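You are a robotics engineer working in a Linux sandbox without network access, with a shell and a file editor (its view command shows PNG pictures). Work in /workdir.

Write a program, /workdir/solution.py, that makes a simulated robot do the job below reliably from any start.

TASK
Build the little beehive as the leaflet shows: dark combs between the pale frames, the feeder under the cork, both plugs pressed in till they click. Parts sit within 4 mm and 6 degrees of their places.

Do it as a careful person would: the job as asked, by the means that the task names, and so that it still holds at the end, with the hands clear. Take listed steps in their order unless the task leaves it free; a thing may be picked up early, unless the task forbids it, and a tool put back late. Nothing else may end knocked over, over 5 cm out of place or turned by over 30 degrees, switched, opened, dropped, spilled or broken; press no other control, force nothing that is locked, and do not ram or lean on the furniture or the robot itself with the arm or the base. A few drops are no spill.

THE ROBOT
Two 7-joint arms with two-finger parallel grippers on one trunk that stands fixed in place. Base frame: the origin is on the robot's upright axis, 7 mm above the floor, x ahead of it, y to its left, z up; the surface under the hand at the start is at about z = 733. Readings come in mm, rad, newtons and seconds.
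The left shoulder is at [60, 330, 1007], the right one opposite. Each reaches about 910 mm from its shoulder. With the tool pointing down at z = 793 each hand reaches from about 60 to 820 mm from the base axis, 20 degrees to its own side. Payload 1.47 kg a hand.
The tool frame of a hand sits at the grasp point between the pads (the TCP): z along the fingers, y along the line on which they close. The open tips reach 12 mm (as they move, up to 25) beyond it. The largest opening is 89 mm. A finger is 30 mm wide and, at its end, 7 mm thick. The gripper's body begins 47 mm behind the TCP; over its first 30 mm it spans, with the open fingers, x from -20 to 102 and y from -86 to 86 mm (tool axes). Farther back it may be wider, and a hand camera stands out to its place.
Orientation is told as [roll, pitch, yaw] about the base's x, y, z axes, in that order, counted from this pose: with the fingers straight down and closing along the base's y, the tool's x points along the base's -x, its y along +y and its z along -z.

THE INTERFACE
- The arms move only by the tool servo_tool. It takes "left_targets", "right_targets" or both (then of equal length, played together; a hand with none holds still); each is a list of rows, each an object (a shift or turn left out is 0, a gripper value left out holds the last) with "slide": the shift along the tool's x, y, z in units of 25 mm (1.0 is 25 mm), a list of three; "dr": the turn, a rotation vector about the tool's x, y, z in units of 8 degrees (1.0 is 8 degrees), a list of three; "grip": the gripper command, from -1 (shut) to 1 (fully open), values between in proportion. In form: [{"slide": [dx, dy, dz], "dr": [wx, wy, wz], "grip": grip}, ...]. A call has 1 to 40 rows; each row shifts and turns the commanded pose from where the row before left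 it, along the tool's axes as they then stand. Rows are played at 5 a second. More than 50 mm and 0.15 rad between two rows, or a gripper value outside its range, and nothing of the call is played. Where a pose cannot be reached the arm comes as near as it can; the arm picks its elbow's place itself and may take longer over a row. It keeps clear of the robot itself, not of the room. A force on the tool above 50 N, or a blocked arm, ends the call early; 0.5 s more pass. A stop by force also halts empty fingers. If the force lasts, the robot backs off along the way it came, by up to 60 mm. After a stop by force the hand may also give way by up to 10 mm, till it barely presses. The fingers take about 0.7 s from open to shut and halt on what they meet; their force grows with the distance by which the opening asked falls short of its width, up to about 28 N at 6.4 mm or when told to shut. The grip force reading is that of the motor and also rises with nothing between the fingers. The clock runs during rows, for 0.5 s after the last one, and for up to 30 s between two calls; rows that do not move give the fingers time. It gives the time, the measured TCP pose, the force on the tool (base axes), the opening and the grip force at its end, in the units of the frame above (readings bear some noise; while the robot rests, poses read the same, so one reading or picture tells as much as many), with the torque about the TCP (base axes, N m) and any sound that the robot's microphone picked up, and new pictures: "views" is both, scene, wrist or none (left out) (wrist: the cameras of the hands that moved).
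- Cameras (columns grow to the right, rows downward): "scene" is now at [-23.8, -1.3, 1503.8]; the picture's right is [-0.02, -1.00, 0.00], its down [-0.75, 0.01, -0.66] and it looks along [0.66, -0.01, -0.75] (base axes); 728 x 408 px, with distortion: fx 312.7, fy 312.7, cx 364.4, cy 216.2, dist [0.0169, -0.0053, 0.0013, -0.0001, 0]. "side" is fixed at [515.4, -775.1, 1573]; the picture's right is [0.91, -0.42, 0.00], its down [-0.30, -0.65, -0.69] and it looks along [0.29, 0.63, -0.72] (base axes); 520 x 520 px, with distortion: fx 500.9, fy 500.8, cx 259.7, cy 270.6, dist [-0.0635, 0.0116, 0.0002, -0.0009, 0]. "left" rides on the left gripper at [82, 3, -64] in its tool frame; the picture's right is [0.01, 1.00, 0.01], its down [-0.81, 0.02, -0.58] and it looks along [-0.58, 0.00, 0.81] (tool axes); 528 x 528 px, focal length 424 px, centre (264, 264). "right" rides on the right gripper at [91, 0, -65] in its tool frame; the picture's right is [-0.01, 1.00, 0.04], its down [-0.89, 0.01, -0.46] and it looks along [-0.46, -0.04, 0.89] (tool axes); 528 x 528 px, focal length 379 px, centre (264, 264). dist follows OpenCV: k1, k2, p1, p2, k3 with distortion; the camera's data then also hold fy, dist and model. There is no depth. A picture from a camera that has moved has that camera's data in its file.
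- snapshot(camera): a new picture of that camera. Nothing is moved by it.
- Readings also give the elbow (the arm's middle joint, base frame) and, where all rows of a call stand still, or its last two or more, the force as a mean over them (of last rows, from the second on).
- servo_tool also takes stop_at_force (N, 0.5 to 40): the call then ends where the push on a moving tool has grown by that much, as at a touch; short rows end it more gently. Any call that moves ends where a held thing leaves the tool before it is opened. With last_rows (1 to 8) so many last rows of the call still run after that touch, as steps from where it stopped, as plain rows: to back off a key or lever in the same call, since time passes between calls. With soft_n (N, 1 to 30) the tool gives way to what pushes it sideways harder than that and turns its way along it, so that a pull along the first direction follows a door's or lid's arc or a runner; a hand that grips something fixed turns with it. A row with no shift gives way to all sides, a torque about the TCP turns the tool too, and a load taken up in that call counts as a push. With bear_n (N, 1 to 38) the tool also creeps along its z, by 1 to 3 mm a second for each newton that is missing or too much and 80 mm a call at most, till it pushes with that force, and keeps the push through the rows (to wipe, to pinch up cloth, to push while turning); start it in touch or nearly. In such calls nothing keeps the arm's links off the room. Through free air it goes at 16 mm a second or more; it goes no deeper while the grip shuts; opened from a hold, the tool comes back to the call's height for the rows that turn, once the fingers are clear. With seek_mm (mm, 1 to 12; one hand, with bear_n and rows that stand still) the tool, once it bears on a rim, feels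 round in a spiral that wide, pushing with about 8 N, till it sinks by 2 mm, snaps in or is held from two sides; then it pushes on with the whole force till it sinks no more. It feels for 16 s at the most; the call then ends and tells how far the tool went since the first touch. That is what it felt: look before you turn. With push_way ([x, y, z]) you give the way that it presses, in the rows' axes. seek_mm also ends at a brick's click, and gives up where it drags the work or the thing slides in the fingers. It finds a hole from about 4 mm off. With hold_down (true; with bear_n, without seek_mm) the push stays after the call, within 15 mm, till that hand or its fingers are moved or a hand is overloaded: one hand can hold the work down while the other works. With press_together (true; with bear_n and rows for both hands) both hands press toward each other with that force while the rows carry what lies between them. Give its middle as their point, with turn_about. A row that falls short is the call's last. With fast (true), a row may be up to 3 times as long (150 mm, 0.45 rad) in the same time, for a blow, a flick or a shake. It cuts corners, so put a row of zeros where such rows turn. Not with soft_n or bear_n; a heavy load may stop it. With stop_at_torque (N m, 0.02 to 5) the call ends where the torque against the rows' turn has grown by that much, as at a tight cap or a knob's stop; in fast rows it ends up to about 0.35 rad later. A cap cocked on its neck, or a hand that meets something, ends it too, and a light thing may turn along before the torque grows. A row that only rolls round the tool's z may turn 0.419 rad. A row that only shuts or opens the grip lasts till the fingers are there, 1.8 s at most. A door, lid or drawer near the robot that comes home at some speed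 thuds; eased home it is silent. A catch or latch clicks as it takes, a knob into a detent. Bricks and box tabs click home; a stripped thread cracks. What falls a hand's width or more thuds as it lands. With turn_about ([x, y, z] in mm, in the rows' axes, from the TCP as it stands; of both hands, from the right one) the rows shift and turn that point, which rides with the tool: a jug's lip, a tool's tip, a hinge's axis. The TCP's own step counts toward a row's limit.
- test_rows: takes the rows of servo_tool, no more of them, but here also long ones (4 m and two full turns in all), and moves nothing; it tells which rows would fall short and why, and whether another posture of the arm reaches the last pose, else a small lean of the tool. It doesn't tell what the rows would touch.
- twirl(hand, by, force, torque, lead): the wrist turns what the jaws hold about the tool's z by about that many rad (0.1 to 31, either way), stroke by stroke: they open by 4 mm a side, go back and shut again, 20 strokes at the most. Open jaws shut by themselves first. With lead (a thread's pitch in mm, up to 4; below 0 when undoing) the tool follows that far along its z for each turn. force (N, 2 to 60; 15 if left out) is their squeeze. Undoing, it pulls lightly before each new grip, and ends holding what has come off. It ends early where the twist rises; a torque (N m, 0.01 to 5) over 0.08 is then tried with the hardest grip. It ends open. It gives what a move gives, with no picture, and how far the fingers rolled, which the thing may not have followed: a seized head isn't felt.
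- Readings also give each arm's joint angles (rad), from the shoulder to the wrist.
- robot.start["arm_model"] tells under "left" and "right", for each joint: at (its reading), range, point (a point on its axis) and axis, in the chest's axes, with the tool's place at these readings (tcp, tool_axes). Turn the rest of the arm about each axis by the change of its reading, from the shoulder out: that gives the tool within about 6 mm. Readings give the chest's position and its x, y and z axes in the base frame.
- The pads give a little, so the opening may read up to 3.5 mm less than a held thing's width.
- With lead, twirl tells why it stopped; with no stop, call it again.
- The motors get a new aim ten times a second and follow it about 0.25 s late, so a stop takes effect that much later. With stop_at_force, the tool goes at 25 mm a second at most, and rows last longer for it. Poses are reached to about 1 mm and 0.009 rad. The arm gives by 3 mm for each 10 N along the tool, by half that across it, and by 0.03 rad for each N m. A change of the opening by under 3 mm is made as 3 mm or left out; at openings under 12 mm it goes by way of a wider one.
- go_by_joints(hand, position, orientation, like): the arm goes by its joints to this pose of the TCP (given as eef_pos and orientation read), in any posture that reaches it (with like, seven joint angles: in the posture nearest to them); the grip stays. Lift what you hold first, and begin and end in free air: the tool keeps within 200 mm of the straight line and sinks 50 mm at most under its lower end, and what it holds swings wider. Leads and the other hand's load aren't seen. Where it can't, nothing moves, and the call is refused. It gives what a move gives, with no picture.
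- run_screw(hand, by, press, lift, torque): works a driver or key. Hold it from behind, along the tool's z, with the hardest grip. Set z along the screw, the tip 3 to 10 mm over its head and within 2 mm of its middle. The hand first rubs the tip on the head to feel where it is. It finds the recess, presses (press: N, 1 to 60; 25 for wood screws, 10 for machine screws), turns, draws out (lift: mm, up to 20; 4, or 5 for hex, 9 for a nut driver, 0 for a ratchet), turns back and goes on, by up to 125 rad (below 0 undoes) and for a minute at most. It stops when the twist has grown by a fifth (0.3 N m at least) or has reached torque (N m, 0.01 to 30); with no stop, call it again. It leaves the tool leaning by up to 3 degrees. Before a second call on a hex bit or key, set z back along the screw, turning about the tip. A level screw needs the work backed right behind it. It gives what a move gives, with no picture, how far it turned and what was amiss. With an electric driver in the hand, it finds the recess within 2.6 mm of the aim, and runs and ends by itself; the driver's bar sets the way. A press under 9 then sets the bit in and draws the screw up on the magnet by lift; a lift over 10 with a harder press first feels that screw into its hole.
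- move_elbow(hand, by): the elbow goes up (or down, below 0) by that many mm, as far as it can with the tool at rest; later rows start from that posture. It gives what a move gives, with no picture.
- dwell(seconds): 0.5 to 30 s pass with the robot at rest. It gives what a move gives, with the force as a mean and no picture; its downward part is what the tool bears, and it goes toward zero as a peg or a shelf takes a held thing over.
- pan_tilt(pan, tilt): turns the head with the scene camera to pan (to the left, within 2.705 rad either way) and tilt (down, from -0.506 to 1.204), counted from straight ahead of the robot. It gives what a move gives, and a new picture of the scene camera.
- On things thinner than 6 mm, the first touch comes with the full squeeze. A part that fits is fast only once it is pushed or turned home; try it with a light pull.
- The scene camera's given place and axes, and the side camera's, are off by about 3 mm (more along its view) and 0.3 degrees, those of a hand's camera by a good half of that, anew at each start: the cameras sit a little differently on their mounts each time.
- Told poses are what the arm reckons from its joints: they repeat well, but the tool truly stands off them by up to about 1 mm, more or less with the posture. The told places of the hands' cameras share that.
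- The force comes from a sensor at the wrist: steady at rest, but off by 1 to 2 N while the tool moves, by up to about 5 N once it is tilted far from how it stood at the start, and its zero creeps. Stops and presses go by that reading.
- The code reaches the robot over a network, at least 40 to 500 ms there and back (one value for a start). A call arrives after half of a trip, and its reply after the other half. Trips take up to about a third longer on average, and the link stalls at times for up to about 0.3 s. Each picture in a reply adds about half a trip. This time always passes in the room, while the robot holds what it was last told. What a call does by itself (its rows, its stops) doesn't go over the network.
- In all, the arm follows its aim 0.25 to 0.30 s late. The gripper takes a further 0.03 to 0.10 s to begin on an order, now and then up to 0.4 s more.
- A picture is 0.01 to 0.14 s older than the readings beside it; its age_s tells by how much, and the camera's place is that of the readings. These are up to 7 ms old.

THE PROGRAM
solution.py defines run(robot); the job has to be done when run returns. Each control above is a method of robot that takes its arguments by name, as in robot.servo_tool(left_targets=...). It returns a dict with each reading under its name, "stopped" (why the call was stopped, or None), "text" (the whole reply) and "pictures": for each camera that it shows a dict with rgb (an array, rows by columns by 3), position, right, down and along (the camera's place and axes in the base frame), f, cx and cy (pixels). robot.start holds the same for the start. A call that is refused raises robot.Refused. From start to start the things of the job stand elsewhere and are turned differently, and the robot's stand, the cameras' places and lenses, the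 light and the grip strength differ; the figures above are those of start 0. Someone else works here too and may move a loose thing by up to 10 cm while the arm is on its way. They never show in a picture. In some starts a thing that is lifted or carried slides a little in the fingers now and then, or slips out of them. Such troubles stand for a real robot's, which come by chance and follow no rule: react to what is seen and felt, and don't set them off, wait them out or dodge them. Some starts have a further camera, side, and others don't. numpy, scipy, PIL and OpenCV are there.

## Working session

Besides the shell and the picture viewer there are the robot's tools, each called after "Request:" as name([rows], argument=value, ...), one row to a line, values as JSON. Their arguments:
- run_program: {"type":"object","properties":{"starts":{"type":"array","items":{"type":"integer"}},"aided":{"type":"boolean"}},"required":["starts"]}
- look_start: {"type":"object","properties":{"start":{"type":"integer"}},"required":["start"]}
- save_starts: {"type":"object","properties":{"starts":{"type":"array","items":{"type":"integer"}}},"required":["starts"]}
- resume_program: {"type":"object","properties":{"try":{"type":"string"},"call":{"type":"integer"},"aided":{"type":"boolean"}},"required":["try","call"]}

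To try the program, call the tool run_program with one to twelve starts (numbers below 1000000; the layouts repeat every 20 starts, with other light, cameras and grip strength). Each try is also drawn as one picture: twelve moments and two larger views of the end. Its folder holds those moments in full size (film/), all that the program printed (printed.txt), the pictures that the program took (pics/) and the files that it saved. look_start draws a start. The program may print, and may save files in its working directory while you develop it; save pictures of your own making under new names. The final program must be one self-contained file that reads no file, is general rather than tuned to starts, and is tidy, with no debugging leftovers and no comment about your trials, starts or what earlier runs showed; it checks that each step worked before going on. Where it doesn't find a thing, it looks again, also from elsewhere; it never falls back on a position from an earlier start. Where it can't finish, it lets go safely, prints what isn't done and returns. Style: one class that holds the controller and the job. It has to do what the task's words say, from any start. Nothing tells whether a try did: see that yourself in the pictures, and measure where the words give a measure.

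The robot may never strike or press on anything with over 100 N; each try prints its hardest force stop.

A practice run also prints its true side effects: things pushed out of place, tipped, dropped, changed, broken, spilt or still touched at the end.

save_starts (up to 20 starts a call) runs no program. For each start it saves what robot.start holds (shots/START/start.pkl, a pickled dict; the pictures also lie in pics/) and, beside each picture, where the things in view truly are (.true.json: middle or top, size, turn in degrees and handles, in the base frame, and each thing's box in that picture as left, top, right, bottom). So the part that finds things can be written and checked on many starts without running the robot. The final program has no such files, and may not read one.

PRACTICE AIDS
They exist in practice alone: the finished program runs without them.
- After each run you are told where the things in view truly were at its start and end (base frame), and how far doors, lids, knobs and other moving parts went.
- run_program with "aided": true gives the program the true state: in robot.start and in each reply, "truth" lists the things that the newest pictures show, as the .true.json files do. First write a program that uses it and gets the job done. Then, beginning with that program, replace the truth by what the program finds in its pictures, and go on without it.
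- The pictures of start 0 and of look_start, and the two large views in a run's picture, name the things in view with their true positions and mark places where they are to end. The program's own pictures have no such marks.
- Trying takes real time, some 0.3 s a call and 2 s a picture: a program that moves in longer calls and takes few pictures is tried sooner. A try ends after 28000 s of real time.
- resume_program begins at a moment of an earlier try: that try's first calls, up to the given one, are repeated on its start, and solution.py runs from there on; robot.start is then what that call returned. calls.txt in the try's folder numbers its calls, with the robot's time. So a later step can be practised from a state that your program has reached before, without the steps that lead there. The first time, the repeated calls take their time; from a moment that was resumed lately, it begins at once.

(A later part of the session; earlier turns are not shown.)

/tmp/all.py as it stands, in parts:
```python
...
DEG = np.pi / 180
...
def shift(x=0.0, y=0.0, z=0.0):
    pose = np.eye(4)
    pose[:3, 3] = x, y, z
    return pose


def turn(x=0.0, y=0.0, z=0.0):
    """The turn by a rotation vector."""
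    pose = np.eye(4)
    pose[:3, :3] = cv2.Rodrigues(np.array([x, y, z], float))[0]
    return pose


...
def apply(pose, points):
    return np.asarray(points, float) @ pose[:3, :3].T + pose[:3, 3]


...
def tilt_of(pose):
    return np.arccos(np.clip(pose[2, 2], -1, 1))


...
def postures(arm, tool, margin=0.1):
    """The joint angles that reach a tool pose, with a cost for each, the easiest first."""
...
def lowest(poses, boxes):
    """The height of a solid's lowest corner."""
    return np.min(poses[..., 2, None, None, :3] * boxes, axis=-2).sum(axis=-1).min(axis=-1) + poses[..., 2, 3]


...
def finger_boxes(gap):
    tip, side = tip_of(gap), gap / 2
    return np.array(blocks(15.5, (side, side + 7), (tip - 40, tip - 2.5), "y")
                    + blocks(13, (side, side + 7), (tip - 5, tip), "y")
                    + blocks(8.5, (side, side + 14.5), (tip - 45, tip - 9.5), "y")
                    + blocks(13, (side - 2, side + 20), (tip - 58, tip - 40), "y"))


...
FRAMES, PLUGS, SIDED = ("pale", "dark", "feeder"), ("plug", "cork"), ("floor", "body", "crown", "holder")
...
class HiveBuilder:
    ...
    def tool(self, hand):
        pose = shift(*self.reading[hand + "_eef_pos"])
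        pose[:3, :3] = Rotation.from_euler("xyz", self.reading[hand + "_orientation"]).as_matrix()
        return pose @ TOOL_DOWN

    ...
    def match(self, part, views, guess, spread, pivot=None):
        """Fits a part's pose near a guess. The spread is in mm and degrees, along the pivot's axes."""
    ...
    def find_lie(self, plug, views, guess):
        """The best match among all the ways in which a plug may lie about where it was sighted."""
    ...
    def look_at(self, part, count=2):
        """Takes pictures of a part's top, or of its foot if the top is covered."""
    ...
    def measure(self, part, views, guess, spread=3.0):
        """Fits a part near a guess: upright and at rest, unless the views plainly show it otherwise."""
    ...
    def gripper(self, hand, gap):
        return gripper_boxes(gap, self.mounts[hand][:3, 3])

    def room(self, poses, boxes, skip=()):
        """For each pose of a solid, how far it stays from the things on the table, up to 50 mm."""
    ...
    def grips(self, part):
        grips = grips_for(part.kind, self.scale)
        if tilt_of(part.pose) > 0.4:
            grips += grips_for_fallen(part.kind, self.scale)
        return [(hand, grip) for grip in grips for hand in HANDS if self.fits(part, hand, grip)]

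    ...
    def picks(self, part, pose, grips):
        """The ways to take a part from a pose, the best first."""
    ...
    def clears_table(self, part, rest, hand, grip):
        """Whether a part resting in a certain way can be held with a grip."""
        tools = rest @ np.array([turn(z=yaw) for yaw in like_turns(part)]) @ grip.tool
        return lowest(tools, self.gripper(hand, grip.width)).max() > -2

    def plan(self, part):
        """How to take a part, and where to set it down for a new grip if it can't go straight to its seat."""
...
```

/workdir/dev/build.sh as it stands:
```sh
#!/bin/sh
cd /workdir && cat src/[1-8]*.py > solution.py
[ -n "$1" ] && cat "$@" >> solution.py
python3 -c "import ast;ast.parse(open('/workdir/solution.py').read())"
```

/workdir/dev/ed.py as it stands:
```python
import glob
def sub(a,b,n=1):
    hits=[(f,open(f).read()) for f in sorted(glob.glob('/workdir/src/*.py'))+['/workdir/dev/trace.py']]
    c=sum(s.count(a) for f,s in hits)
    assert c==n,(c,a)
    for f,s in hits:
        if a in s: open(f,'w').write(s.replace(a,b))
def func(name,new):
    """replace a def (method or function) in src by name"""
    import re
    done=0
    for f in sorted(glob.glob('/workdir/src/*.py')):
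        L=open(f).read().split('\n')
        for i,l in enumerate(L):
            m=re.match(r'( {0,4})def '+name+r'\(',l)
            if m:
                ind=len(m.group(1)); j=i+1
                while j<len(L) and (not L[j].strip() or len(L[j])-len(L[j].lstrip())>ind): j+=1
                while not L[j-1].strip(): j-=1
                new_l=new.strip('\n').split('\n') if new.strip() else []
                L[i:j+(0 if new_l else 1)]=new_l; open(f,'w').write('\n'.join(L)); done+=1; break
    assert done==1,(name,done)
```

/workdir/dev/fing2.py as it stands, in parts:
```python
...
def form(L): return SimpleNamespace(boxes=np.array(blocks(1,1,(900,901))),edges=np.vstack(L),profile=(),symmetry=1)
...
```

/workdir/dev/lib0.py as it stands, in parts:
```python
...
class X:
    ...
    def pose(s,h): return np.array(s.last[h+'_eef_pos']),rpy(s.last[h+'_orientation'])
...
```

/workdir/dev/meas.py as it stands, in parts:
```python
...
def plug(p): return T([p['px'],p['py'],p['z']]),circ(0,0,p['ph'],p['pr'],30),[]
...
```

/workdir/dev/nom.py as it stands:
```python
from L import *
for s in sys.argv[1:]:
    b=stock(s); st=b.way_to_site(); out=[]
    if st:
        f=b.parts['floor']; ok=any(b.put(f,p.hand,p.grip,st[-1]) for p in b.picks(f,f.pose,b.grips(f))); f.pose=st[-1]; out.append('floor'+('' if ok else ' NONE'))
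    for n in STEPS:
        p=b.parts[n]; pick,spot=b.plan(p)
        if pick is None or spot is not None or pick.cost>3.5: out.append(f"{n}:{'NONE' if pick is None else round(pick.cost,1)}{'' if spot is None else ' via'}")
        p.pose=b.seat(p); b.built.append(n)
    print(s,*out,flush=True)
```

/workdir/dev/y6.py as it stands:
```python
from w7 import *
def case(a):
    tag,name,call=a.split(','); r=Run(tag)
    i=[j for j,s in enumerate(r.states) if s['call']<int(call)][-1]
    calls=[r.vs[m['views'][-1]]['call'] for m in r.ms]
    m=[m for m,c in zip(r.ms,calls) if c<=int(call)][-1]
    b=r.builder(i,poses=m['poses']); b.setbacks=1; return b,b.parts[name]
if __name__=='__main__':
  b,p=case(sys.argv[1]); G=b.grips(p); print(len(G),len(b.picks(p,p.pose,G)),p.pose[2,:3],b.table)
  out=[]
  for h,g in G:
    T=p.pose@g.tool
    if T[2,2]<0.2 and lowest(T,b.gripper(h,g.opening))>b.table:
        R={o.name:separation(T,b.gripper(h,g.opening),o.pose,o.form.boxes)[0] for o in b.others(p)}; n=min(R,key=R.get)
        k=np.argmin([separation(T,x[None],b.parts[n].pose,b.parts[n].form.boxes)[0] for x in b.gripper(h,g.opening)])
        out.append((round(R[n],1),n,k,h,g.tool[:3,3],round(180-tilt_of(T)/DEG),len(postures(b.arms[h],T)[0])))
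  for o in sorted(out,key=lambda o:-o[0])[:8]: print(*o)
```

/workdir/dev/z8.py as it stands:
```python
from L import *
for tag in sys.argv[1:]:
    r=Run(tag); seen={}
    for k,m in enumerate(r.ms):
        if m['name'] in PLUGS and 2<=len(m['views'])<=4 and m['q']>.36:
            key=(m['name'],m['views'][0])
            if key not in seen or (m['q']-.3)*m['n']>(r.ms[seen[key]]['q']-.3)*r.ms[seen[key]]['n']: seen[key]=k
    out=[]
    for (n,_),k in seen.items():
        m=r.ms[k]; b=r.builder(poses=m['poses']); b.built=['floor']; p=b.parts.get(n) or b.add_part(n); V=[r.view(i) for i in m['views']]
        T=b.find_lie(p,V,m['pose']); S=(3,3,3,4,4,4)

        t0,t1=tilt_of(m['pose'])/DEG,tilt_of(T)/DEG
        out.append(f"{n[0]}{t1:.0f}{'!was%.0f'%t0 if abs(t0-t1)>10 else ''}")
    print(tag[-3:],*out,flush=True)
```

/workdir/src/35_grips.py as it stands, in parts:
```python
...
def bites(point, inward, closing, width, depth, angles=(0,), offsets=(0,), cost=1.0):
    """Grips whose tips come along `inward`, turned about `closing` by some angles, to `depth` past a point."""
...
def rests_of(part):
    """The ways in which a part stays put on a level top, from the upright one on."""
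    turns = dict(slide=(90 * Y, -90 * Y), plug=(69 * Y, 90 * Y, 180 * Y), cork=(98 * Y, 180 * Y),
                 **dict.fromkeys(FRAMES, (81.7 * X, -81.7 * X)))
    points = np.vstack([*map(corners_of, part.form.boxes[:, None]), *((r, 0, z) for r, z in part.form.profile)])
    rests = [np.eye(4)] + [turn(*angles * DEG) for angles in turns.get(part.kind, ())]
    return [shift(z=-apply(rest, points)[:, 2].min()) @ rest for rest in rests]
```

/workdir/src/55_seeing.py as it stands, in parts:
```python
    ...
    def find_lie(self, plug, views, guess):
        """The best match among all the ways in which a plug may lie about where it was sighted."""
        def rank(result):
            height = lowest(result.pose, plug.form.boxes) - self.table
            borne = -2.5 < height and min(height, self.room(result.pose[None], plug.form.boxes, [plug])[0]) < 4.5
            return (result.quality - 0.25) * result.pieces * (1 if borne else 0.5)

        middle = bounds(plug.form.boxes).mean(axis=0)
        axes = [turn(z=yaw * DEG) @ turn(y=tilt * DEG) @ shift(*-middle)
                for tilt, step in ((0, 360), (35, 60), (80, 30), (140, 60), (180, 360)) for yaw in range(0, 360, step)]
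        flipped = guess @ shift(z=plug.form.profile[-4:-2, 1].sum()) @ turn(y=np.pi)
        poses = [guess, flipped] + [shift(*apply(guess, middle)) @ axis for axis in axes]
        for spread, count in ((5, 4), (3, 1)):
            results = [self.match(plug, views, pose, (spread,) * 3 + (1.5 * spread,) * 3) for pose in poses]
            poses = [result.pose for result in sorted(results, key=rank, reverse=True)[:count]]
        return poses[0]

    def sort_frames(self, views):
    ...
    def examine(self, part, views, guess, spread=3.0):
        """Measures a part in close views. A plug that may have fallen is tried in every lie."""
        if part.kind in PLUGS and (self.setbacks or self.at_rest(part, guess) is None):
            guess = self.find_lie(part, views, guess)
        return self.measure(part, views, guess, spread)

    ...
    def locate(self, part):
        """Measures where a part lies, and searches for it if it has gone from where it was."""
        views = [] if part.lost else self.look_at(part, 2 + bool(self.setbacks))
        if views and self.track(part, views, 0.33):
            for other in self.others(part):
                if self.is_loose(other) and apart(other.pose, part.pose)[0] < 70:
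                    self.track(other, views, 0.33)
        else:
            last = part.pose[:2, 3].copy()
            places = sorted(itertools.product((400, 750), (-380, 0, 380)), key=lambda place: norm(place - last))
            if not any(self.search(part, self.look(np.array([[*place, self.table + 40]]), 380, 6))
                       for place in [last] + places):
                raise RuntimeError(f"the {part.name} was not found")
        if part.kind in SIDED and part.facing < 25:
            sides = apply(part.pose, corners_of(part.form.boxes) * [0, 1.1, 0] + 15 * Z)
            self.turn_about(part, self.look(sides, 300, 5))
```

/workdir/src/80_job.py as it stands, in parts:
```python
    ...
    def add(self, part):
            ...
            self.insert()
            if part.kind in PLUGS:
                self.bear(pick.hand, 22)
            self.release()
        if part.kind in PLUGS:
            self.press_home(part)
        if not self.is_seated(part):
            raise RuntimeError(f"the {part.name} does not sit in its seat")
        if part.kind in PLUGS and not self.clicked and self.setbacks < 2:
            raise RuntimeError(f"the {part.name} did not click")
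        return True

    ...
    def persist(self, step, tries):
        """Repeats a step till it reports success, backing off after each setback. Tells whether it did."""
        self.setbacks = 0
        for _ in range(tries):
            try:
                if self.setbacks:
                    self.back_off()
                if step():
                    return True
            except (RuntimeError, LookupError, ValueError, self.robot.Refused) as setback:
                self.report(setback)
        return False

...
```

View /workdir/v/a.png

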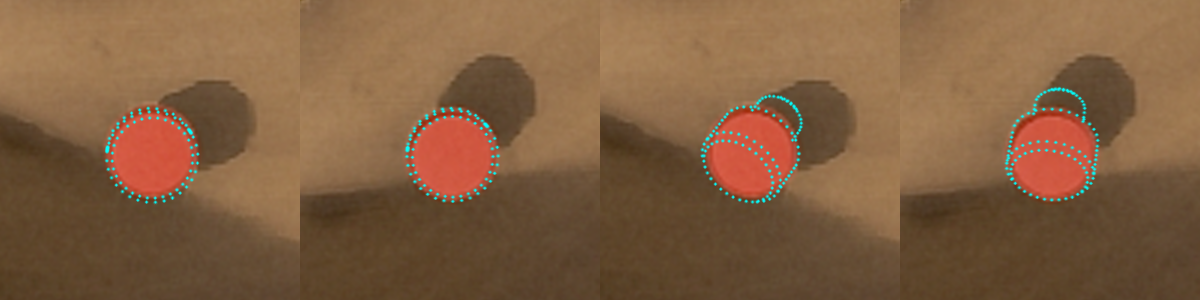

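```bash
cd /workdir && cat > dev/e8.py <<'E'
from ed import *
sub('''        for spread, count in ((5, 4), (3, 1)):
            results = [self.match(plug, views, pose, (spread,) * 3 + (1.5 * spread,) * 3) for pose in poses]
            poses = [result.pose for result in sorted(results, key=rank, reverse=True)[:count]]
        return poses[0]
''','''        results = sorted((self.match(plug, views, pose, (5, 5, 5, 7.5, 7.5, 7.5)) for pose in poses), key=rank)
        poses = [guess] + [result.pose for result in results[-4:]]
        return max((self.measure(plug, views, pose) for pose in poses), key=rank)
''')
sub('''            guess = self.find_lie(part, views, guess)
''','''            return self.find_lie(part, views, guess)
''')
E
dev/py e8.py; sed -i "s/T=b.find_lie(p,V,m\['pose'\]);/T=b.find_lie(p,V,m['pose']).pose;/" dev/z8.py; (timeout 570 dev/py z8.py 035_start14{8,7,0,1,2,3,4,5,6} 033_start111 > /tmp/a.txt 2>&1 &) ; timeout 560 dev/py z8.py 034_start12{0,1,2,3,4,5,6,7} 034_start131 034_start135 033_start1{08,09,10,12,13,14,15,16,17,18,19} | grep -o '[^ ]*![^ ]*' | tr '\n' ';'; sleep 45; echo; grep '!' /tmp/a.txt; wc -l /tmp/a.txt; awk '$1>=625 && $1<=649' runs/035_start147/log.txt | grep -v '  m[0-9]' | grep -v '\. g' | cut -c1-150
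```

```text
p13!was2;c21!was10;
147 p0 p0 p180 p91 p1 p0 c0 c180!was1 c180!was1 c179!was1 c179!was1 c179!was1 c179!was0 c179!was1 c179!was1
142 p0 p0 p180 p94 p0 p0 c0 c179 c180 c178 c179 c177!was156 c179 c179 c98 c0 c0
145 p174!was2 p180 p70 p0 p0 c0 c0 c0
9 /tmp/a.txt
625 SLID cork [0 -0.1 0.5 0.6 2.9 0]
626    . sl [-0.3 0.2 6.5] at [385.7 25.7 910.2] F [-0.3 -0.1 0] g 31.6 off [-0.6 -0.4 -0.3 0.1]
627    . sl [0.3 0 5.9] stop5 at [385.9 26.4 904.8] F [0.1 -0.1 0.1] g 31.6 off [-0.4 0.3 0.2 0.1]
627  DOWN cork left 2.0
628    . sl [0 0 0] bear22 soft2 at [387 25.6 900.5] F [-1.7 1.2 22.6] g 31.6
629    . sl [0 0 0] at [386.7 25.8 900.5] F [-0.3 0 -0.2] g 45.1 off [-0.3 0.2 16.5 0]
630    . sl [-1.7 0 -37.5] at [383.9 28.1 924.5] F [-0.4 0.2 -0.4] g 45.1 off [-3.1 2.5 3 1.2]
631    . sl [-0.2 0 -40] at [385.5 26.8 964.1] F [0 0.2 -0.3] g 45.1 off [-2.1 2.7 2.6 1.2]
634    . sr [0 0 0] at [215 -520 1130.2] F [-0.4 -0.3 -0.3] g 0.0 off [0 0 0.2 0.3]
637    . sr [0 0 62] at [386.9 25.7 917.1] F [-0.3 -0.2 -0.3] g 0.0 off [-0.1 0 0.2 0.1]
638    . sr [0 0 20] stop5 at [387.2 26.2 917.1] F [-1.2 -0.6 2.7] g 0.0 TOUCH off [0.2 0.5 20.2 0.1]
639    . sr [0 0 0] bear20 soft2 at [387.4 26.3 917.2] F [-1.9 -0.9 19.1] g 0.0
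640    . sr [0 0 0] bear30 soft2 at [387.2 26.2 917] F [-1 -0.7 29.5] g 0.0
641    . sr [0 0 0] bear38 soft2 at [387 26 916.9] F [-1.1 -0.3 38.6] g 0.0
642    . sr [-0.2 -1.8 -70.5] at [382.6 20.3 958.5] F [-0.5 -0.5 0] g 0.0 off [-4.4 -5.4 -0.4 2.4]
644    . sr [0 0 0] at [391.4 41.2 969.7] F [-0.6 -0.3 -0.3] g 88.8 off [-0.2 0.1 0 0.2]
649 SEAT cork True [1.2 2.9 0.6 -0.4 0.7 0]
649 SETBACK the cork did not click
```

```bash
cd /workdir && grep -c 'did not click' runs/0{27,31,32,33,34,35}*/log.txt | grep -v ':0'; cat runs/03[2345]*/log.txt | grep -E 'snap' | grep -oE 'bear[0-9]+|stop[0-9]+' | sort | uniq -c; cat runs/03[2345]*/log.txt | grep -oE "'heard': '[^']*'" | sort | uniq -c; cat runs/0{26,27,31,32,33,34}*/log.txt | grep -oE 'SETBACK .*' | sed -E 's/ [0-9]+//g; s/SETBACK //' | grep -v DROPPED | sort | uniq -c | sort -rn | head -40
```

```text
runs/035_start147/log.txt:1
      2 bear20
     40 bear22
     21 bear30
      1 bear38
     64 'heard': 'snap'
     28 'heard': 'thud'
     28 the hand met something on its way
     22 the fingers missed the cork
     21 the dark does not sit in its seat
     20 the body was not found
     17 no hand can get at the pale
     14 no hand can get at the dark
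     12 the arm was stopped on its way
      9 the pale does not sit in its seat
      9 no hand can get at the plug
      7 the dark slipped out of the fingers
      7 the crown did not go into its seat
      5 the floor is no longer where it was
      5 no hand can get at the roof
      5 no hand can get at the feeder
      4 the plug slipped out of the fingers
      4 the feeder slipped out of the fingers
      4 the feeder does not sit in its seat
      4 the crown slipped out of the fingers
      4 the cork is no longer where it was
      3 the roof slipped out of the fingers
      3 the roof is no longer where it was
      3 the feeder was not found
      3 the crown does not sit in its seat
      3 the cork does not sit in its seat
      3 the body is no longer where it was
      2 the roof does not sit in its seat
      2 the floor slipped out of the fingers
      2 the fingers missed the dark
      2 the crown was not found
      2 the crown is no longer where it was
      2 the arm found no free way
      1 the pale slipped out of the fingers
      1 the pale is no longer where it was
      1 the body slipped out of the fingers
      1 the body sits badly in the fingers
      1 the arm fell short of its aim
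```

```bash
cd /workdir && cat > dev/e9.py <<'E'
from ed import *
sub('if part.kind in PLUGS and not self.clicked and self.setbacks < 2:','if part.kind in PLUGS and not self.clicked:')
sub('''        self.setbacks = 0
        for _ in range(tries):''','''        self.setbacks, self.clicked = 0, False
        for _ in range(tries):''')
sub('self.look_at(part, 2 + bool(self.setbacks))','self.look_at(part, 4 if self.setbacks else 2)')
E
dev/py e9.py; sh dev/build.sh; awk 'length>120{print FILENAME":"FNR": "length}' src/*.py; (timeout 570 dev/py nom.py 0 1 2 3 4 5 6 7 8 9 > /tmp/a.txt 2>&1 &); timeout 560 dev/py nom.py 10 11 12 13 14 15 16 17 18 19 | cut -c1-200; sleep 10; cut -c1-200 /tmp/a.txt
```

```text
10 floor
11 floor roof:4.8
12 floor cork:7.4 via
13 floor cork:5.0
14 floor
15 floor roof:6.5 via
16 floor roof:5.5 via
17 floor body:4.2 roof:5.1
18 floor body:4.1
19
0 floor
1 floor
2 floor cork:7.5 via
3 floor
4 floor
5 floor
6 floor body:4.1
7 floor body:3.5
8 floor body:4.3 crown:4.6 roof:4.6
9 floor body:3.7
```

```bash
cd /workdir && sh dev/build.sh dev/trace.py dev/drops2.py
```

```text
(no output)
```

Request:
run_program(starts=[143,147,148,150,151,152,153,154], aided=true)

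```text
start 143: the program ran to its end; ended at 1672 s after 847 calls; force stops 0; side effects: none; picture: runs/037_start143/film.png
truly, at the start (base frame, mm): hive floor middle [546.0, -38.0, 756.0], turned 15.0 degrees; yellow hive body middle [863.0, -317.0, 798.0], turned 141.0 degrees; pale wax frame middle [589.0, -409.0, 804.0], turned -96.0 degrees; dark comb frame middle [612.0, -197.0, 804.0], turned -96.0 degrees; dark comb frame middle [593.0, -367.0, 804.0], turned -96.0 degrees; dark comb frame middle [598.0, -324.0, 804.0], turned -96.0 degrees; pale wax frame middle [603.0, -282.0, 804.0], turned -96.0 degrees; green feeder middle [607.0, -239.0, 804.0], turned -96.0 degrees; crown board middle [806.0, -31.0, 751.0], turned -97.0 degrees; blue entrance slide middle [588.0, 238.0, 769.0], turned -96.0 degrees; zinc hive roof middle [779.0, 280.0, 774.0], turned -77.0 degrees; cork bung middle [591.0, 166.0, 751.0], turned 7.0 degrees; red cell plug middle [594.0, 291.0, 756.0], turned -101.0 degrees
truly, at the end (base frame, mm): hive floor middle [463.0, -17.0, 756.0], turned 14.0 degrees; yellow hive body middle [462.0, -7.0, 818.0], turned 14.0 degrees; pale wax frame middle [508.0, 11.0, 821.0], turned 14.0 degrees; dark comb frame middle [476.0, 2.0, 821.0], turned 14.0 degrees; dark comb frame middle [445.0, -7.0, 821.0], turned 14.0 degrees; dark comb frame middle [413.0, -15.0, 821.0], turned 14.0 degrees; pale wax frame middle [381.0, -22.0, 821.0], turned 14.0 degrees; green feeder middle [538.0, 18.0, 821.0], turned 14.0 degrees; crown board middle [460.0, -1.0, 878.0], turned 14.0 degrees; blue entrance slide middle [479.0, -78.0, 790.0], turned -166.0 degrees; zinc hive roof middle [779.0, 280.0, 774.0], turned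 -77.0 degrees; cork bung middle [463.0, 156.0, 751.0], turned 167.0 degrees; red cell plug middle [460.0, -1.0, 875.0], turned -26.0 degrees
dropped ['cork', 'plug'] failed ['cork']

start 147: the program ran to its end; ended at 1984 s after 1002 calls; force stops 0; side effects: none; picture: runs/037_start147/film.png
truly, at the start (base frame, mm): hive floor middle [475.0, 62.0, 754.0], turned 153.0 degrees; yellow hive body middle [919.0, -298.0, 797.0], turned -65.0 degrees; pale wax frame middle [692.0, -348.0, 803.0], turned -84.0 degrees; dark comb frame middle [669.0, -130.0, 803.0], turned -84.0 degrees; dark comb frame middle [687.0, -304.0, 803.0], turned -84.0 degrees; dark comb frame middle [683.0, -261.0, 803.0], turned -84.0 degrees; pale wax frame middle [678.0, -217.0, 803.0], turned -84.0 degrees; green feeder middle [674.0, -174.0, 803.0], turned -84.0 degrees; crown board middle [749.0, 129.0, 749.0], turned 58.0 degrees; blue entrance slide middle [556.0, 282.0, 767.0], turned -84.0 degrees; zinc hive roof middle [699.0, 436.0, 772.0], turned 11.0 degrees; cork bung middle [427.0, 246.0, 749.0], turned -90.0 degrees; red cell plug middle [623.0, 291.0, 752.0], turned -125.0 degrees
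truly, at the end (base frame, mm): 
dropped ['plug', 'cork'] failed ['cork']

start 148: the program ran to its end; ended at 1343 s after 734 calls; force stops 1, the hardest at 50 N; side effects: none; picture: runs/037_start148/film.png
truly, at the start (base frame, mm): hive floor middle [629.0, -81.0, 754.0], turned -28.0 degrees; yellow hive body middle [897.0, -364.0, 797.0], turned 90.0 degrees; pale wax frame middle [727.0, -456.0, 803.0], turned -88.0 degrees; dark comb frame middle [721.0, -237.0, 803.0], turned -88.0 degrees; dark comb frame middle [726.0, -412.0, 803.0], turned -88.0 degrees; dark comb frame middle [725.0, -369.0, 803.0], turned -88.0 degrees; pale wax frame middle [724.0, -325.0, 803.0], turned -88.0 degrees; green feeder middle [722.0, -281.0, 803.0], turned -88.0 degrees; crown board middle [880.0, -113.0, 750.0], turned -80.0 degrees; blue entrance slide middle [640.0, 187.0, 768.0], turned -88.0 degrees; zinc hive roof middle [820.0, 271.0, 773.0], turned 67.0 degrees; cork bung middle [566.0, 168.0, 749.0], turned -18.0 degrees; red cell plug middle [656.0, 95.0, 752.0], turned 16.0 degrees
truly, at the end (base frame, mm): hive floor middle [510.0, -15.0, 754.0], turned -28.0 degrees; yellow hive body middle [514.0, -5.0, 818.0], turned -28.0 degrees; pale wax frame middle [561.0, -25.0, 821.0], turned -28.0 degrees; dark comb frame middle [472.0, 23.0, 821.0], turned -28.0 degrees; dark comb frame middle [531.0, -9.0, 821.0], turned -28.0 degrees; dark comb frame middle [501.0, 7.0, 821.0], turned -28.0 degrees; pale wax frame middle [442.0, 37.0, 821.0], turned -28.0 degrees; green feeder middle [589.0, -40.0, 821.0], turned -28.0 degrees; crown board middle [516.0, 0.0, 879.0], turned -28.0 degrees; blue entrance slide middle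 [479.0, -71.0, 789.0], turned 152.0 degrees; zinc hive roof middle [820.0, 271.0, 773.0], turned 67.0 degrees; cork bung middle [589.0, -39.0, 879.0], turned -108.0 degrees; red cell plug middle [516.0, 0.0, 876.0], turned -85.0 degrees
dropped ['plug', 'cork'] failed []

start 150: the program ran to its end; ended at 2720 s after 1218 calls; force stops 0; side effects: hive cork on the floor; picture: runs/037_start150/film.png
truly, at the start (base frame, mm): hive floor middle [529.0, 32.0, 760.0], turned -112.0 degrees; yellow hive body middle [832.0, -346.0, 803.0], turned -23.0 degrees; pale wax frame middle [587.0, -418.0, 808.0], turned -96.0 degrees; dark comb frame middle [610.0, -200.0, 808.0], turned -96.0 degrees; dark comb frame middle [592.0, -375.0, 808.0], turned -96.0 degrees; dark comb frame middle [597.0, -331.0, 808.0], turned -96.0 degrees; pale wax frame middle [601.0, -288.0, 808.0], turned -96.0 degrees; green feeder middle [606.0, -244.0, 808.0], turned -96.0 degrees; crown board middle [723.0, 5.0, 755.0], turned -105.0 degrees; blue entrance slide middle [585.0, 231.0, 773.0], turned -96.0 degrees; zinc hive roof middle [769.0, 355.0, 778.0], turned 55.0 degrees; cork bung middle [365.0, 116.0, 754.0], turned 34.0 degrees; red cell plug middle [591.0, 284.0, 759.0], turned -96.0 degrees
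truly, at the end (base frame, mm): hive floor middle [488.0, 19.0, 760.0], turned -116.0 degrees; yellow hive body middle [496.0, 15.0, 824.0], turned -116.0 degrees; pale wax frame middle [478.0, -32.0, 826.0], turned -116.0 degrees; dark comb frame middle [522.0, 58.0, 826.0], turned -116.0 degrees; dark comb frame middle [493.0, -2.0, 826.0], turned -116.0 degrees; dark comb frame middle [507.0, 29.0, 826.0], turned -116.0 degrees; pale wax frame middle [536.0, 88.0, 826.0], turned -116.0 degrees; green feeder middle [464.0, -61.0, 826.0], turned 64.0 degrees; crown board middle [500.0, 14.0, 885.0], turned -116.0 degrees; blue entrance slide middle [429.0, 48.0, 794.0], turned 64.0 degrees; zinc hive roof middle [370.0, -270.0, 778.0], turned -90.0 degrees; cork bung middle [682.0, 97.0, 23.0], turned -88.0 degrees; red cell plug middle [500.0, 14.0, 881.0], turned -173.0 degrees
dropped ['cork', 'plug'] failed ['cork']

start 151: the program ran to its end; ended at 1228 s after 729 calls; force stops 0; side effects: none; picture: runs/037_start151/film.png
truly, at the start (base frame, mm): hive floor middle [588.0, -40.0, 756.0], turned 53.0 degrees; yellow hive body middle [800.0, -522.0, 799.0], turned 135.0 degrees; pale wax frame middle [578.0, -470.0, 805.0], turned -101.0 degrees; dark comb frame middle [621.0, -252.0, 805.0], turned -101.0 degrees; dark comb frame middle [587.0, -426.0, 805.0], turned -101.0 degrees; dark comb frame middle [595.0, -383.0, 805.0], turned -101.0 degrees; pale wax frame middle [604.0, -339.0, 805.0], turned -101.0 degrees; green feeder middle [613.0, -296.0, 805.0], turned -101.0 degrees; crown board middle [826.0, -149.0, 751.0], turned -97.0 degrees; blue entrance slide middle [636.0, 181.0, 769.0], turned -101.0 degrees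; zinc hive roof middle [869.0, 218.0, 774.0], turned -104.0 degrees; cork bung middle [576.0, 181.0, 751.0], turned 169.0 degrees; red cell plug middle [689.0, 165.0, 754.0], turned 26.0 degrees
truly, at the end (base frame, mm): hive floor middle [480.0, -15.0, 756.0], turned 52.0 degrees; yellow hive body middle [472.0, -7.0, 821.0], turned 52.0 degrees; pale wax frame middle [500.0, 35.0, 823.0], turned -128.0 degrees; dark comb frame middle [436.0, -45.0, 823.0], turned -128.0 degrees; dark comb frame middle [479.0, 9.0, 823.0], turned -128.0 degrees; dark comb frame middle [459.0, -18.0, 823.0], turned -128.0 degrees; pale wax frame middle [417.0, -72.0, 823.0], turned -128.0 degrees; green feeder middle [520.0, 61.0, 823.0], turned -128.0 degrees; crown board middle [468.0, -4.0, 882.0], turned 53.0 degrees; blue entrance slide middle [531.0, -54.0, 791.0], turned -128.0 degrees; zinc hive roof middle [869.0, 218.0, 774.0], turned -104.0 degrees; cork bung middle [519.0, 63.0, 882.0], turned -138.0 degrees; red cell plug middle [468.0, -4.0, 879.0], turned -33.0 degrees
dropped ['plug', 'cork'] failed []

start 152: the program ran to its end; ended at 1135 s after 647 calls; force stops 0; side effects: none; picture: runs/037_start152/film.png
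truly, at the start (base frame, mm): hive floor middle [563.0, 53.0, 747.0], turned 93.0 degrees; yellow hive body middle [874.0, -286.0, 791.0], turned 62.0 degrees; pale wax frame middle [645.0, -368.0, 797.0], turned -92.0 degrees; dark comb frame middle [652.0, -140.0, 797.0], turned -92.0 degrees; dark comb frame middle [647.0, -323.0, 797.0], turned -92.0 degrees; dark comb frame middle [648.0, -277.0, 797.0], turned -92.0 degrees; pale wax frame middle [650.0, -232.0, 797.0], turned -92.0 degrees; green feeder middle [651.0, -186.0, 797.0], turned -92.0 degrees; crown board middle [818.0, 50.0, 742.0], turned 71.0 degrees; blue entrance slide middle [596.0, 282.0, 761.0], turned -92.0 degrees; zinc hive roof middle [775.0, 321.0, 766.0], turned -13.0 degrees; cork bung middle [414.0, 201.0, 741.0], turned -67.0 degrees; red cell plug middle [598.0, 337.0, 746.0], turned -92.0 degrees
truly, at the end (base frame, mm): hive floor middle [469.0, 29.0, 747.0], turned 93.0 degrees; yellow hive body middle [459.0, 28.0, 813.0], turned 93.0 degrees; pale wax frame middle [459.0, -59.0, 816.0], turned -87.0 degrees; dark comb frame middle [453.0, 45.0, 816.0], turned -87.0 degrees; dark comb frame middle [456.0, -25.0, 816.0], turned -87.0 degrees; dark comb frame middle [455.0, 10.0, 816.0], turned -87.0 degrees; pale wax frame middle [450.0, 79.0, 816.0], turned -87.0 degrees; green feeder middle [449.0, 113.0, 816.0], turned -87.0 degrees; crown board middle [453.0, 27.0, 877.0], turned 93.0 degrees; blue entrance slide middle [536.0, 33.0, 783.0], turned -87.0 degrees; zinc hive roof middle [775.0, 321.0, 766.0], turned -13.0 degrees; cork bung middle [448.0, 113.0, 876.0], turned 27.0 degrees; red cell plug middle [453.0, 27.0, 873.0], turned -28.0 degrees
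dropped ['cork', 'plug'] failed []

start 153: the program ran to its end; ended at 1134 s after 674 calls; force stops 0; side effects: none; picture: runs/037_start153/film.png
truly, at the start (base frame, mm): hive floor middle [481.0, -39.0, 748.0], turned 95.0 degrees; yellow hive body middle [811.0, -411.0, 792.0], turned -76.0 degrees; pale wax frame middle [605.0, -430.0, 798.0], turned -97.0 degrees; dark comb frame middle [631.0, -204.0, 798.0], turned -97.0 degrees; dark comb frame middle [610.0, -385.0, 798.0], turned -97.0 degrees; dark comb frame middle [615.0, -339.0, 798.0], turned -97.0 degrees; pale wax frame middle [621.0, -294.0, 798.0], turned -97.0 degrees; green feeder middle [626.0, -249.0, 798.0], turned -97.0 degrees; crown board middle [709.0, -46.0, 743.0], turned -174.0 degrees; blue entrance slide middle [611.0, 222.0, 762.0], turned -97.0 degrees; zinc hive roof middle [815.0, 368.0, 767.0], turned 180.0 degrees; cork bung middle [517.0, 160.0, 742.0], turned 24.0 degrees; red cell plug middle [624.0, 156.0, 745.0], turned -14.0 degrees
truly, at the end (base frame, mm): hive floor middle [464.0, -16.0, 748.0], turned 95.0 degrees; yellow hive body middle [455.0, -17.0, 814.0], turned 95.0 degrees; pale wax frame middle [444.0, 35.0, 817.0], turned -85.0 degrees; dark comb frame middle [447.0, 0.0, 817.0], turned -85.0 degrees; dark comb frame middle [454.0, -70.0, 817.0], turned -85.0 degrees; dark comb frame middle [450.0, -35.0, 817.0], turned -85.0 degrees; pale wax frame middle [456.0, -105.0, 817.0], turned -85.0 degrees; green feeder middle [441.0, 68.0, 817.0], turned -85.0 degrees; crown board middle [449.0, -19.0, 878.0], turned 95.0 degrees; blue entrance slide middle [532.0, -11.0, 784.0], turned -85.0 degrees; zinc hive roof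 middle [815.0, 368.0, 767.0], turned 180.0 degrees; cork bung middle [441.0, 68.0, 877.0], turned 158.0 degrees; red cell plug middle [449.0, -19.0, 874.0], turned -137.0 degrees
dropped ['plug', 'cork'] failed []

start 154: the program ran to its end; ended at 1591 s after 829 calls; force stops 0; side effects: none; picture: runs/037_start154/film.png
truly, at the start (base frame, mm): hive floor middle [572.0, 41.0, 748.0], turned 66.0 degrees; yellow hive body middle [891.0, -330.0, 793.0], turned -64.0 degrees; pale wax frame middle [602.0, -365.0, 799.0], turned -94.0 degrees; dark comb frame middle [620.0, -138.0, 799.0], turned -94.0 degrees; dark comb frame middle [606.0, -319.0, 799.0], turned -94.0 degrees; dark comb frame middle [609.0, -274.0, 799.0], turned -94.0 degrees; pale wax frame middle [613.0, -228.0, 799.0], turned -94.0 degrees; green feeder middle [616.0, -183.0, 799.0], turned -94.0 degrees; crown board middle [814.0, 45.0, 744.0], turned -96.0 degrees; blue entrance slide middle [582.0, 287.0, 762.0], turned -94.0 degrees; zinc hive roof middle [776.0, 319.0, 767.0], turned -99.0 degrees; cork bung middle [493.0, 452.0, 743.0], turned 31.0 degrees; red cell plug middle [517.0, 224.0, 746.0], turned -65.0 degrees
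truly, at the end (base frame, mm): hive floor middle [456.0, 27.0, 748.0], turned 66.0 degrees; yellow hive body middle [448.0, 29.0, 815.0], turned 66.0 degrees; pale wax frame middle [464.0, 79.0, 818.0], turned -114.0 degrees; dark comb frame middle [450.0, 47.0, 818.0], turned -114.0 degrees; dark comb frame middle [422.0, -16.0, 818.0], turned -113.0 degrees; dark comb frame middle [436.0, 15.0, 818.0], turned -114.0 degrees; pale wax frame middle [408.0, -48.0, 818.0], turned -113.0 degrees; green feeder middle [478.0, 110.0, 818.0], turned -113.0 degrees; crown board middle [443.0, 31.0, 878.0], turned 67.0 degrees; blue entrance slide middle [519.0, -1.0, 784.0], turned -113.0 degrees; zinc hive roof middle [776.0, 319.0, 767.0], turned -99.0 degrees; cork bung middle [405.0, 324.0, 750.0], turned 149.0 degrees; red cell plug middle [443.0, 31.0, 875.0], turned -106.0 degrees
dropped ['plug', 'cork'] failed ['cork']
```

```bash
cd /workdir; grep -c leant runs/037*/log.txt | grep -v ':0'; for s in 143 147 154; do echo "== $s"; awk '/DROPPED cork/{f=1} f' runs/037_start$s/log.txt | grep -E 'SETBACK|TAKE|VIA|SHOVE|RESULT|SEAT' | sed -E 's/ cork//; s/ width.*//; s/\.[0-9]//g' | cut -c1-70 | tr '\n' ';' | cut -c1-1300; echo; done; grep -B4 -m1 'passed its limit' runs/037_start148/log.txt | cut -c1-170;  grep -E 'DQ (0\.[6-9]|[1-9])|REFUSED' runs/037*/log.txt | sed -E 's/runs\/037_start//; s/\/log.txt//; s/F \[[^]]*\]//; s/off \[.*//; s/ +/ /g; s/go_by.*moved//' | cut -c1-170 | head -12
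```

```text
== 143
590 SETBACK DROPPED 0;622 VIA [520 225 760] tilt 179>98 12s;622 TAKE left cost 2 lean 45;659 SHOVE [525 230 758] tilt 98;666 SHOVED [0] [495 204 758] 142s;683 SHOVE [507 195 759] tilt 98;690 SHOVED [0] [469 209 759] 180s;707 SHOVE [474 212 758] tilt 98;714 SHOVED [0] [479 182 758] 200s;734 SHOVE [480 193 759] tilt 99;744 SHOVED [0] [495 219 759] 158s;763 SHOVE [501 208 759] tilt 99;770 SHOVED [0] [496 178 759] 143s;811 SHOVE [478 194 759] tilt 99;818 SHOVED [0] [473 165 759] 164s;838 SHOVE [464 176 758] tilt 98;845 SHOVED [0] [441 157 758] 148s;845 RESULT False;

== 147
605 SETBACK DROPPED 1;636 SHOVE [456 192 757] tilt 178;644 SHOVED [0] [606 137 757] 121s;685 SHOVE [535 141 757] tilt 179;694 SHOVED [0] [648 100 757] 71s;714 TAKE left cost 0 lean 1;750 SEAT False [4 -1 23 -175 -40 4];750 SETBACK the does not sit in its seat;767 SHOVE [323 112 892] tilt 179;775 SHOVED [0] [443 320 892] 572s;812 SHOVE [323 155 892] tilt 179;819 SHOVED [0] [474 210 892] 638s;886 SHOVE [448 174 892] tilt 178;893 SHOVED [0] [508 278 892] 571s;932 SHOVE [520 238 757] tilt 178;939 SHOVED [0] [460 342 757] 76s;988 SHOVE [463 337 758] tilt 179;995 SHOVED [0] [456 377 758] 134s;995 RESULT False;

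== 154
539 SETBACK DROPPED 10;569 VIA [370 270 753] tilt 179>98 16s;569 TAKE left cost 2 lean 57;607 VIA [400 315 753] tilt 100>98 40s;607 TAKE left cost 1 lean 10;641 VIA [400 315 753] tilt 99>98 39s;641 TAKE left cost 1 lean 9;675 VIA [400 315 753] tilt 99>98 73s;675 TAKE left cost 1 lean 9;709 VIA [400 315 753] tilt 100>98 56s;709 TAKE left cost 1 lean 10;743 VIA [430 315 753] tilt 99>98 58s;743 TAKE left cost 1 lean 9;777 VIA [400 315 753] tilt 99>98 49s;777 TAKE left cost 1 lean 9;811 VIA [400 315 753] tilt 99>98 41s;811 TAKE left cost 1 lean 9;828 RESULT False;

722    . gr at [589.3 -40.3 984.2] F [1.4 0 -0.2] g 0.0 off [0.2 -0.2 -0.3 0.3]
723    . sr [0 0 62] at [589.3 -40.1 922.1] F [1.2 -0.7 -0.1] g 0.0 off [0.2 0 -0.4 0.3]
724    . sr [0 0 20] stop5 at [589.8 -40.2 915.7] F [1.1 -0.3 0.6] g 0.0 TOUCH off [0.7 -0.1 13.2 0.3]
725    . sr [0 0 0] bear20 soft2 at [589.7 -40.3 915.2] F [0.7 -0.5 18.9] g 0.0
726    . sr [0 0 0] bear30 soft2 at [590.2 -40.2 912.2] F [1 -0.4 0] g 0.0 the force on the tool passed its limit at 50 N (the readings are from after the stop) {'heard':
143:467 REFUSED  left [471.7 231.7 822.2] [-0.23, 0.88, 0.27, 1.43, 0.32, 1.85, -2.65]
143:490 . gl at [444.9 199.8 836.9] g 88.9 DQ 0.63 [-0.36, 0.0, 0.68, 2.45, -0.0, 0.69, 2.43] [0.27, 0.0, 0.05, 2.45, 0.01, 0.68, 2.41] 
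147:511 REFUSED  right [669.9 115.7 817.8] [0.39, 1.01, 0.09, 1.21, 1.22, 0.87, -1.98]
147:512 REFUSED  right [669.9 115.7 817.8] [0.39, 1.01, 0.09, 1.21, 1.22, 0.87, -1.98]
147:512 REFUSED  right [735.1 97.6 968.8] [0.39, 0.81, 0.09, 1.21, 1.22, 0.67, -1.98]
147:513 REFUSED  right [669.9 115.7 887.8] [0.42, 0.88, 0.03, 1.24, 1.2, 0.93, -1.88]
147:514 REFUSED  right [735.1 97.6 968.8] [0.39, 0.81, 0.09, 1.21, 1.22, 0.67, -1.98]
147:515 REFUSED  right [735.1 97.6 968.8] [0.39, 0.81, 0.09, 1.21, 1.22, 0.67, -1.98]
151:496 REFUSED  left [700.2 -70.2 819.2] [0.24, 1.06, 0.19, 1.13, 1.09, 0.92, -1.95]
151:496 REFUSED  left [700.2 -70.2 889.2] [0.23, 0.94, 0.19, 1.16, 1.05, 0.96, -1.85]
151:496 REFUSED  left [766.8 -49.4 968.2] [0.24, 0.86, 0.19, 1.13, 1.09, 0.72, -1.95]
151:497 REFUSED  left [700.2 -70.2 819.2] [0.24, 1.06, 0.19, 1.13, 1.09, 0.92, -1.95]
```

```bash
cd /workdir && sed -i 's/m=\[m for m,c in zip(r.ms,calls) if c<=int(call)\]\[-1\]/m=[m for m,c in zip(r.ms,calls) if c<=int(call)][-1]; mm=[m for m,c in zip(r.ms,calls) if c<=int(call) and m["name"]==name][-8:]; m["poses"][name]=max(mm,key=lambda m:(m["q"]-.25)*m["n"])["pose"]/' dev/y6.py && cat > dev/z7.py <<'E'
from y6 import *
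for a in sys.argv[1:]:
    b,p=case(a)
    G=b.grips(p); P=b.picks(p,p.pose,G); able=[k for k in P if b.clears_table(p,np.eye(4),k.hand,k.grip)]
    print(a,p.pose[:3,2],p.pose[2,:2],'head z',round(apply(p.pose,[0,0,11.8*b.scale])[2]-b.table,1),round(16.9*b.scale,1),len(G),len(P),len(able))
    A=[(round(lowest(p.pose@g.tool,b.gripper(h,g.opening))-b.table,1),round(lowest(g.tool,b.gripper(h,g.width)),1),round(180-tilt_of(p.pose@g.tool)/DEG),len(postures(b.arms[h],p.pose@g.tool)[0]),round(b.room((p.pose@g.tool)[None],b.gripper(h,g.opening),[p])[0])) for h,g in G if b.clears_table(p,np.eye(4),h,g)]
    print('  ',np.array(sorted(A)[::-1][:8]).tolist())
E
dev/py z7.py 037_start143,cork,659 037_start154,cork,607 037_start154,cork,641;  awk '$1>=700 && $1<=714' runs/037_start147/log.txt | grep -E 'm[0-9]+ cork' | tail -8 | cut -c1-120
```

```text
037_start143,cork,659 [-0.89  0.43 -0.14] [-0.99  0.01] head z 14.8 15.9 2208 48 0
   [[-2.2, -1.2, 40.0, 215.0, 31.0], [-2.9, -0.3, 66.0, 78.0, 36.0], [-2.9, -0.3, 66.0, 0.0, 36.0], [-4.8, 2.2, 40.0, 213.0, 34.0], [-4.9, -1.2, 40.0, 24.0, 31.0], [-6.6, 1.9, 66.0, 79.0, 36.0], [-6.6, 1.9, 66.0, 0.0, 36.0], [-7.4, 2.2, 40.0, 24.0, 34.0]]
037_start154,cork,607 [ 0.51  0.84 -0.17] [-0.99 -0.01] head z 15.1 16.9 2208 54 0
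   [[-1.7, -1.7, 68.0, 47.0, 50.0], [-1.7, -1.7, 68.0, 0.0, 50.0], [-5.4, 0.4, 68.0, 47.0, 50.0], [-5.4, 0.4, 68.0, 0.0, 50.0], [-7.2, -0.5, 42.0, 67.0, 50.0], [-9.1, 2.6, 68.0, 47.0, 50.0], [-9.1, 2.6, 68.0, 0.0, 50.0], [-9.7, -0.5, 42.0, 0.0, 50.0]]
037_start154,cork,641 [ 0.51  0.84 -0.16] [-0.99 -0.  ] head z 15.5 16.9 2208 55 0
   [[-0.8, -1.7, 67.0, 45.0, 50.0], [-0.8, -1.7, 67.0, 0.0, 50.0], [-4.5, 0.4, 67.0, 44.0, 48.0], [-4.5, 0.4, 67.0, 0.0, 48.0], [-6.1, -0.5, 41.0, 64.0, 50.0], [-8.2, 2.6, 67.0, 44.0, 45.0], [-8.2, 2.6, 67.0, 0.0, 45.0], [-8.6, -0.5, 41.0, 0.0, 50.0]]
714   m763 cork v245+3 q 0.21 w 0.13 n 723 d [-9.1 -3.5 -9.8 0.2 4.7 0] UNSURE
714   m764 cork v245+3 q 0.20 w 0.14 n 713 d [-9.1 -3.3 -2.3 -0.8 -1.7 0] UNSURE
714   m765 cork v245+3 q 0.45 w 0.38 n 362 d [-2.2 1.6 -3.7 1.5 1.5 0]
714   m766 cork v245+3 q 0.24 w 0.22 n 360 d [-4.1 2.7 0 0 0 0] UNSURE
714   m767 cork v245+3 q 0.24 w 0.22 n 360 d [-1.9 1.2 0 0 0 0] UNSURE
714   m768 cork v245+3 q 0.33 w 0.23 n 364 d [-2.4 -1.8 -3.7 -4.9 8.3 0] UNSURE
714   m769 cork v245+3 q 0.32 w 0.19 n 423 d [-6.8 -2.3 1.7 -0.9 -5.5 -4.1] UNSURE
714   m770 cork v245+3 q 0.26 w 0.17 n 472 d [-0.1 0.1 -0.1 -0.5 0.1 0.2] UNSURE
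```

```bash
cd /workdir && grep -n -A9 'elif kind in PLUGS:' src/35_grips.py; cat > dev/za.py <<'E'
from y6 import *
b,p=case('037_start143,cork,659'); s=b.scale
for a in (20,32,45,58):
  o=[]
  for off in (-6,-4,-2,0,2,4,6):
    g=max((g for sg in (1,-1) for g in bites(11.8*s*Z,X,Y,33.8*s,4,(sg*a,),(off,))[:1]),key=lambda g:-g.tool[2,2])
    o.append(f"{lowest(p.pose@g.tool,b.gripper('left',g.opening))-b.table:.1f}/{lowest(g.tool,b.gripper('left',g.width)):.1f}|{lowest(p.pose@g.tool,finger_boxes(g.opening))-b.table:.1f}/{lowest(g.tool,finger_boxes(g.width)):.1f}")
  print(a,*o)
E
dev/py za.py; awk '$1==714' runs/037_start147/log.txt | grep -E 'm[0-9]+ cork' | awk '{print $2,$6,$8,$10,($6-.25)*$10}' | sort -k5 -n -r | head -6
```

```text
110:    elif kind in PLUGS:
111-        (stem, _), (head, neck), (_, top) = SHAPES[kind].profile[[2, -4, -3]] * s
112-        rings = [((neck + top) / 2, head, (-58, -45, -32, 0, 32, 45, 58))]
113-        if kind == "plug":
114-            rings += [(neck / 2 - 1, stem, (-58, -32, 0, 32, 58)), (1, stem, (-58, 58))]
115-        for yaw, (z, radius, angles) in itertools.product(range(0, 360, 30), rings):
116-            grips += bites(z * Z, *turn(z=yaw * DEG)[:2, :3], 2 * radius, 4, angles, (-11, -6, -2, 2, 6, 11))
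117-    return grips
118-
119-
20 8.9/-21.1|8.9/-9.6 7.9/-19.2|7.9/-7.8 7.0/-17.4|7.0/-5.9 6.0/-15.5|6.0/-4.0 5.1/-13.6|5.1/-2.1 4.2/-11.7|4.2/-0.2 3.2/-9.8|3.2/1.6
32 2.9/-7.9|7.9/-7.9 1.7/-6.3|6.7/-6.3 0.4/-4.6|5.4/-4.6 -0.9/-2.9|4.1/-2.9 -2.2/-1.2|2.8/-1.2 -3.5/0.5|1.5/0.5 -4.8/2.2|0.2/2.2
45 -27.5/-5.2|6.8/-5.2 -29.1/-3.8|5.2/-3.8 -30.7/-2.4|3.6/-2.4 -32.3/-0.9|2.0/-0.9 -33.9/0.5|0.4/0.5 -35.5/1.9|-1.2/1.9 -37.1/3.3|-2.8/3.3
58 -55.8/-2.4|5.7/-2.4 -57.7/-1.3|3.9/-1.3 -59.5/-0.3|2.1/-0.3 -61.3/0.8|0.3/0.8 -63.1/1.9|-1.6/1.9 -65.0/2.9|-3.4/2.9 -66.8/4.0|-5.2/4.0
m765 0.45 0.38 362 72.4
m769 0.32 0.19 423 29.61
m768 0.33 0.23 364 29.12
m754 0.27 0.19 486 9.72
m743 0.27 0.16 410 8.2
m770 0.26 0.17 472 4.72
```

```bash
cd /workdir && cat > dev/ea.py <<'E'
from ed import *
sub('''        flipped = guess @ shift(z=plug.form.profile[-4:-2, 1].sum()) @ turn(y=np.pi)
        poses = [guess, flipped] + [shift(*apply(guess, middle)) @ axis for axis in axes]
''','''        poses = [guess] + [shift(*apply(guess, middle)) @ axis for axis in axes]
''')
sub('''        poses = [guess] + [result.pose for result in results[-4:]]
''','''        flipped = results[-1].pose @ shift(z=plug.form.profile[-4:-2, 1].sum()) @ turn(y=np.pi)
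        poses = [guess, flipped] + [result.pose for result in results[-4:]]
''')
sub('cork=(98 * Y, 180 * Y)','cork=(20 * Y, 98 * Y, 180 * Y)')
sub('"""The ways in which a part stays put on a level top, from the upright one on."""','"""The ways in which a part stays put on a level top, or rights itself, from the upright one on."""')
sub('''        rings = [((neck + top) / 2, head, (-58, -45, -32, 0, 32, 45, 58))]
        if kind == "plug":
            rings += [(neck / 2 - 1, stem, (-58, -32, 0, 32, 58)), (1, stem, (-58, 58))]
''','''        rings = [((neck + top) / 2, head, (-58, -45, -28, 0, 28, 45, 58))]
        if kind == "plug":
            rings += [(neck / 2 - 1, stem, (-58, -32, 0, 32, 58)), (1, stem, (-58, 58))]
''')
E
dev/py ea.py; cat > dev/zb.py <<'E'
from y6 import *
for a in sys.argv[1:]:
    b,p=case(a); t=time.time(); pick,spot=b.plan(p)
    print(a,round(tilt_of(p.pose)/DEG),pick and (pick.hand,round(pick.cost,1),round(180-tilt_of(p.pose@pick.grip.tool)/DEG)),None if spot is None else round(tilt_of(spot)/DEG),f'{time.time()-t:.0f}s',flush=True)
E
(timeout 570 dev/py z8.py 037_start147 035_start147 037_start154 > /tmp/a.txt 2>&1 &); timeout 570 dev/py zb.py 037_start143,cork,659 037_start154,cork,607 037_start154,cork,641 035_start142,plug,485 035_start147,plug,493; cat /tmp/a.txt
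```

```text
037_start143,cork,659 98 ('left', np.float64(3.0), 36) 0 19s
037_start154,cork,607 100 ('left', np.float64(2.0), 38) 0 24s
037_start154,cork,641 99 ('left', np.float64(2.4), 37) 0 26s
035_start142,plug,485 94 ('left', np.float64(2.8), 32) 0 15s
035_start147,plug,493 91 ('left', np.float64(2.1), 29) 0 21s
147 p0 p0 p180 p90 p0 p0 c0 c178 c179 c179!was1 c178 c179 c179 c178 c178 c179!was1 c179!was0 c179
147 p0 p0 p180 p91 p1 p0 c0 c180!was1 c179!was1 c180!was1 c179!was1 c179!was1 c179!was0 c179!was1 c179!was1
154 p0 p180 p71 p1 p0 c0 c179 c100 c99 c99 c100 c99 c99 c99
```

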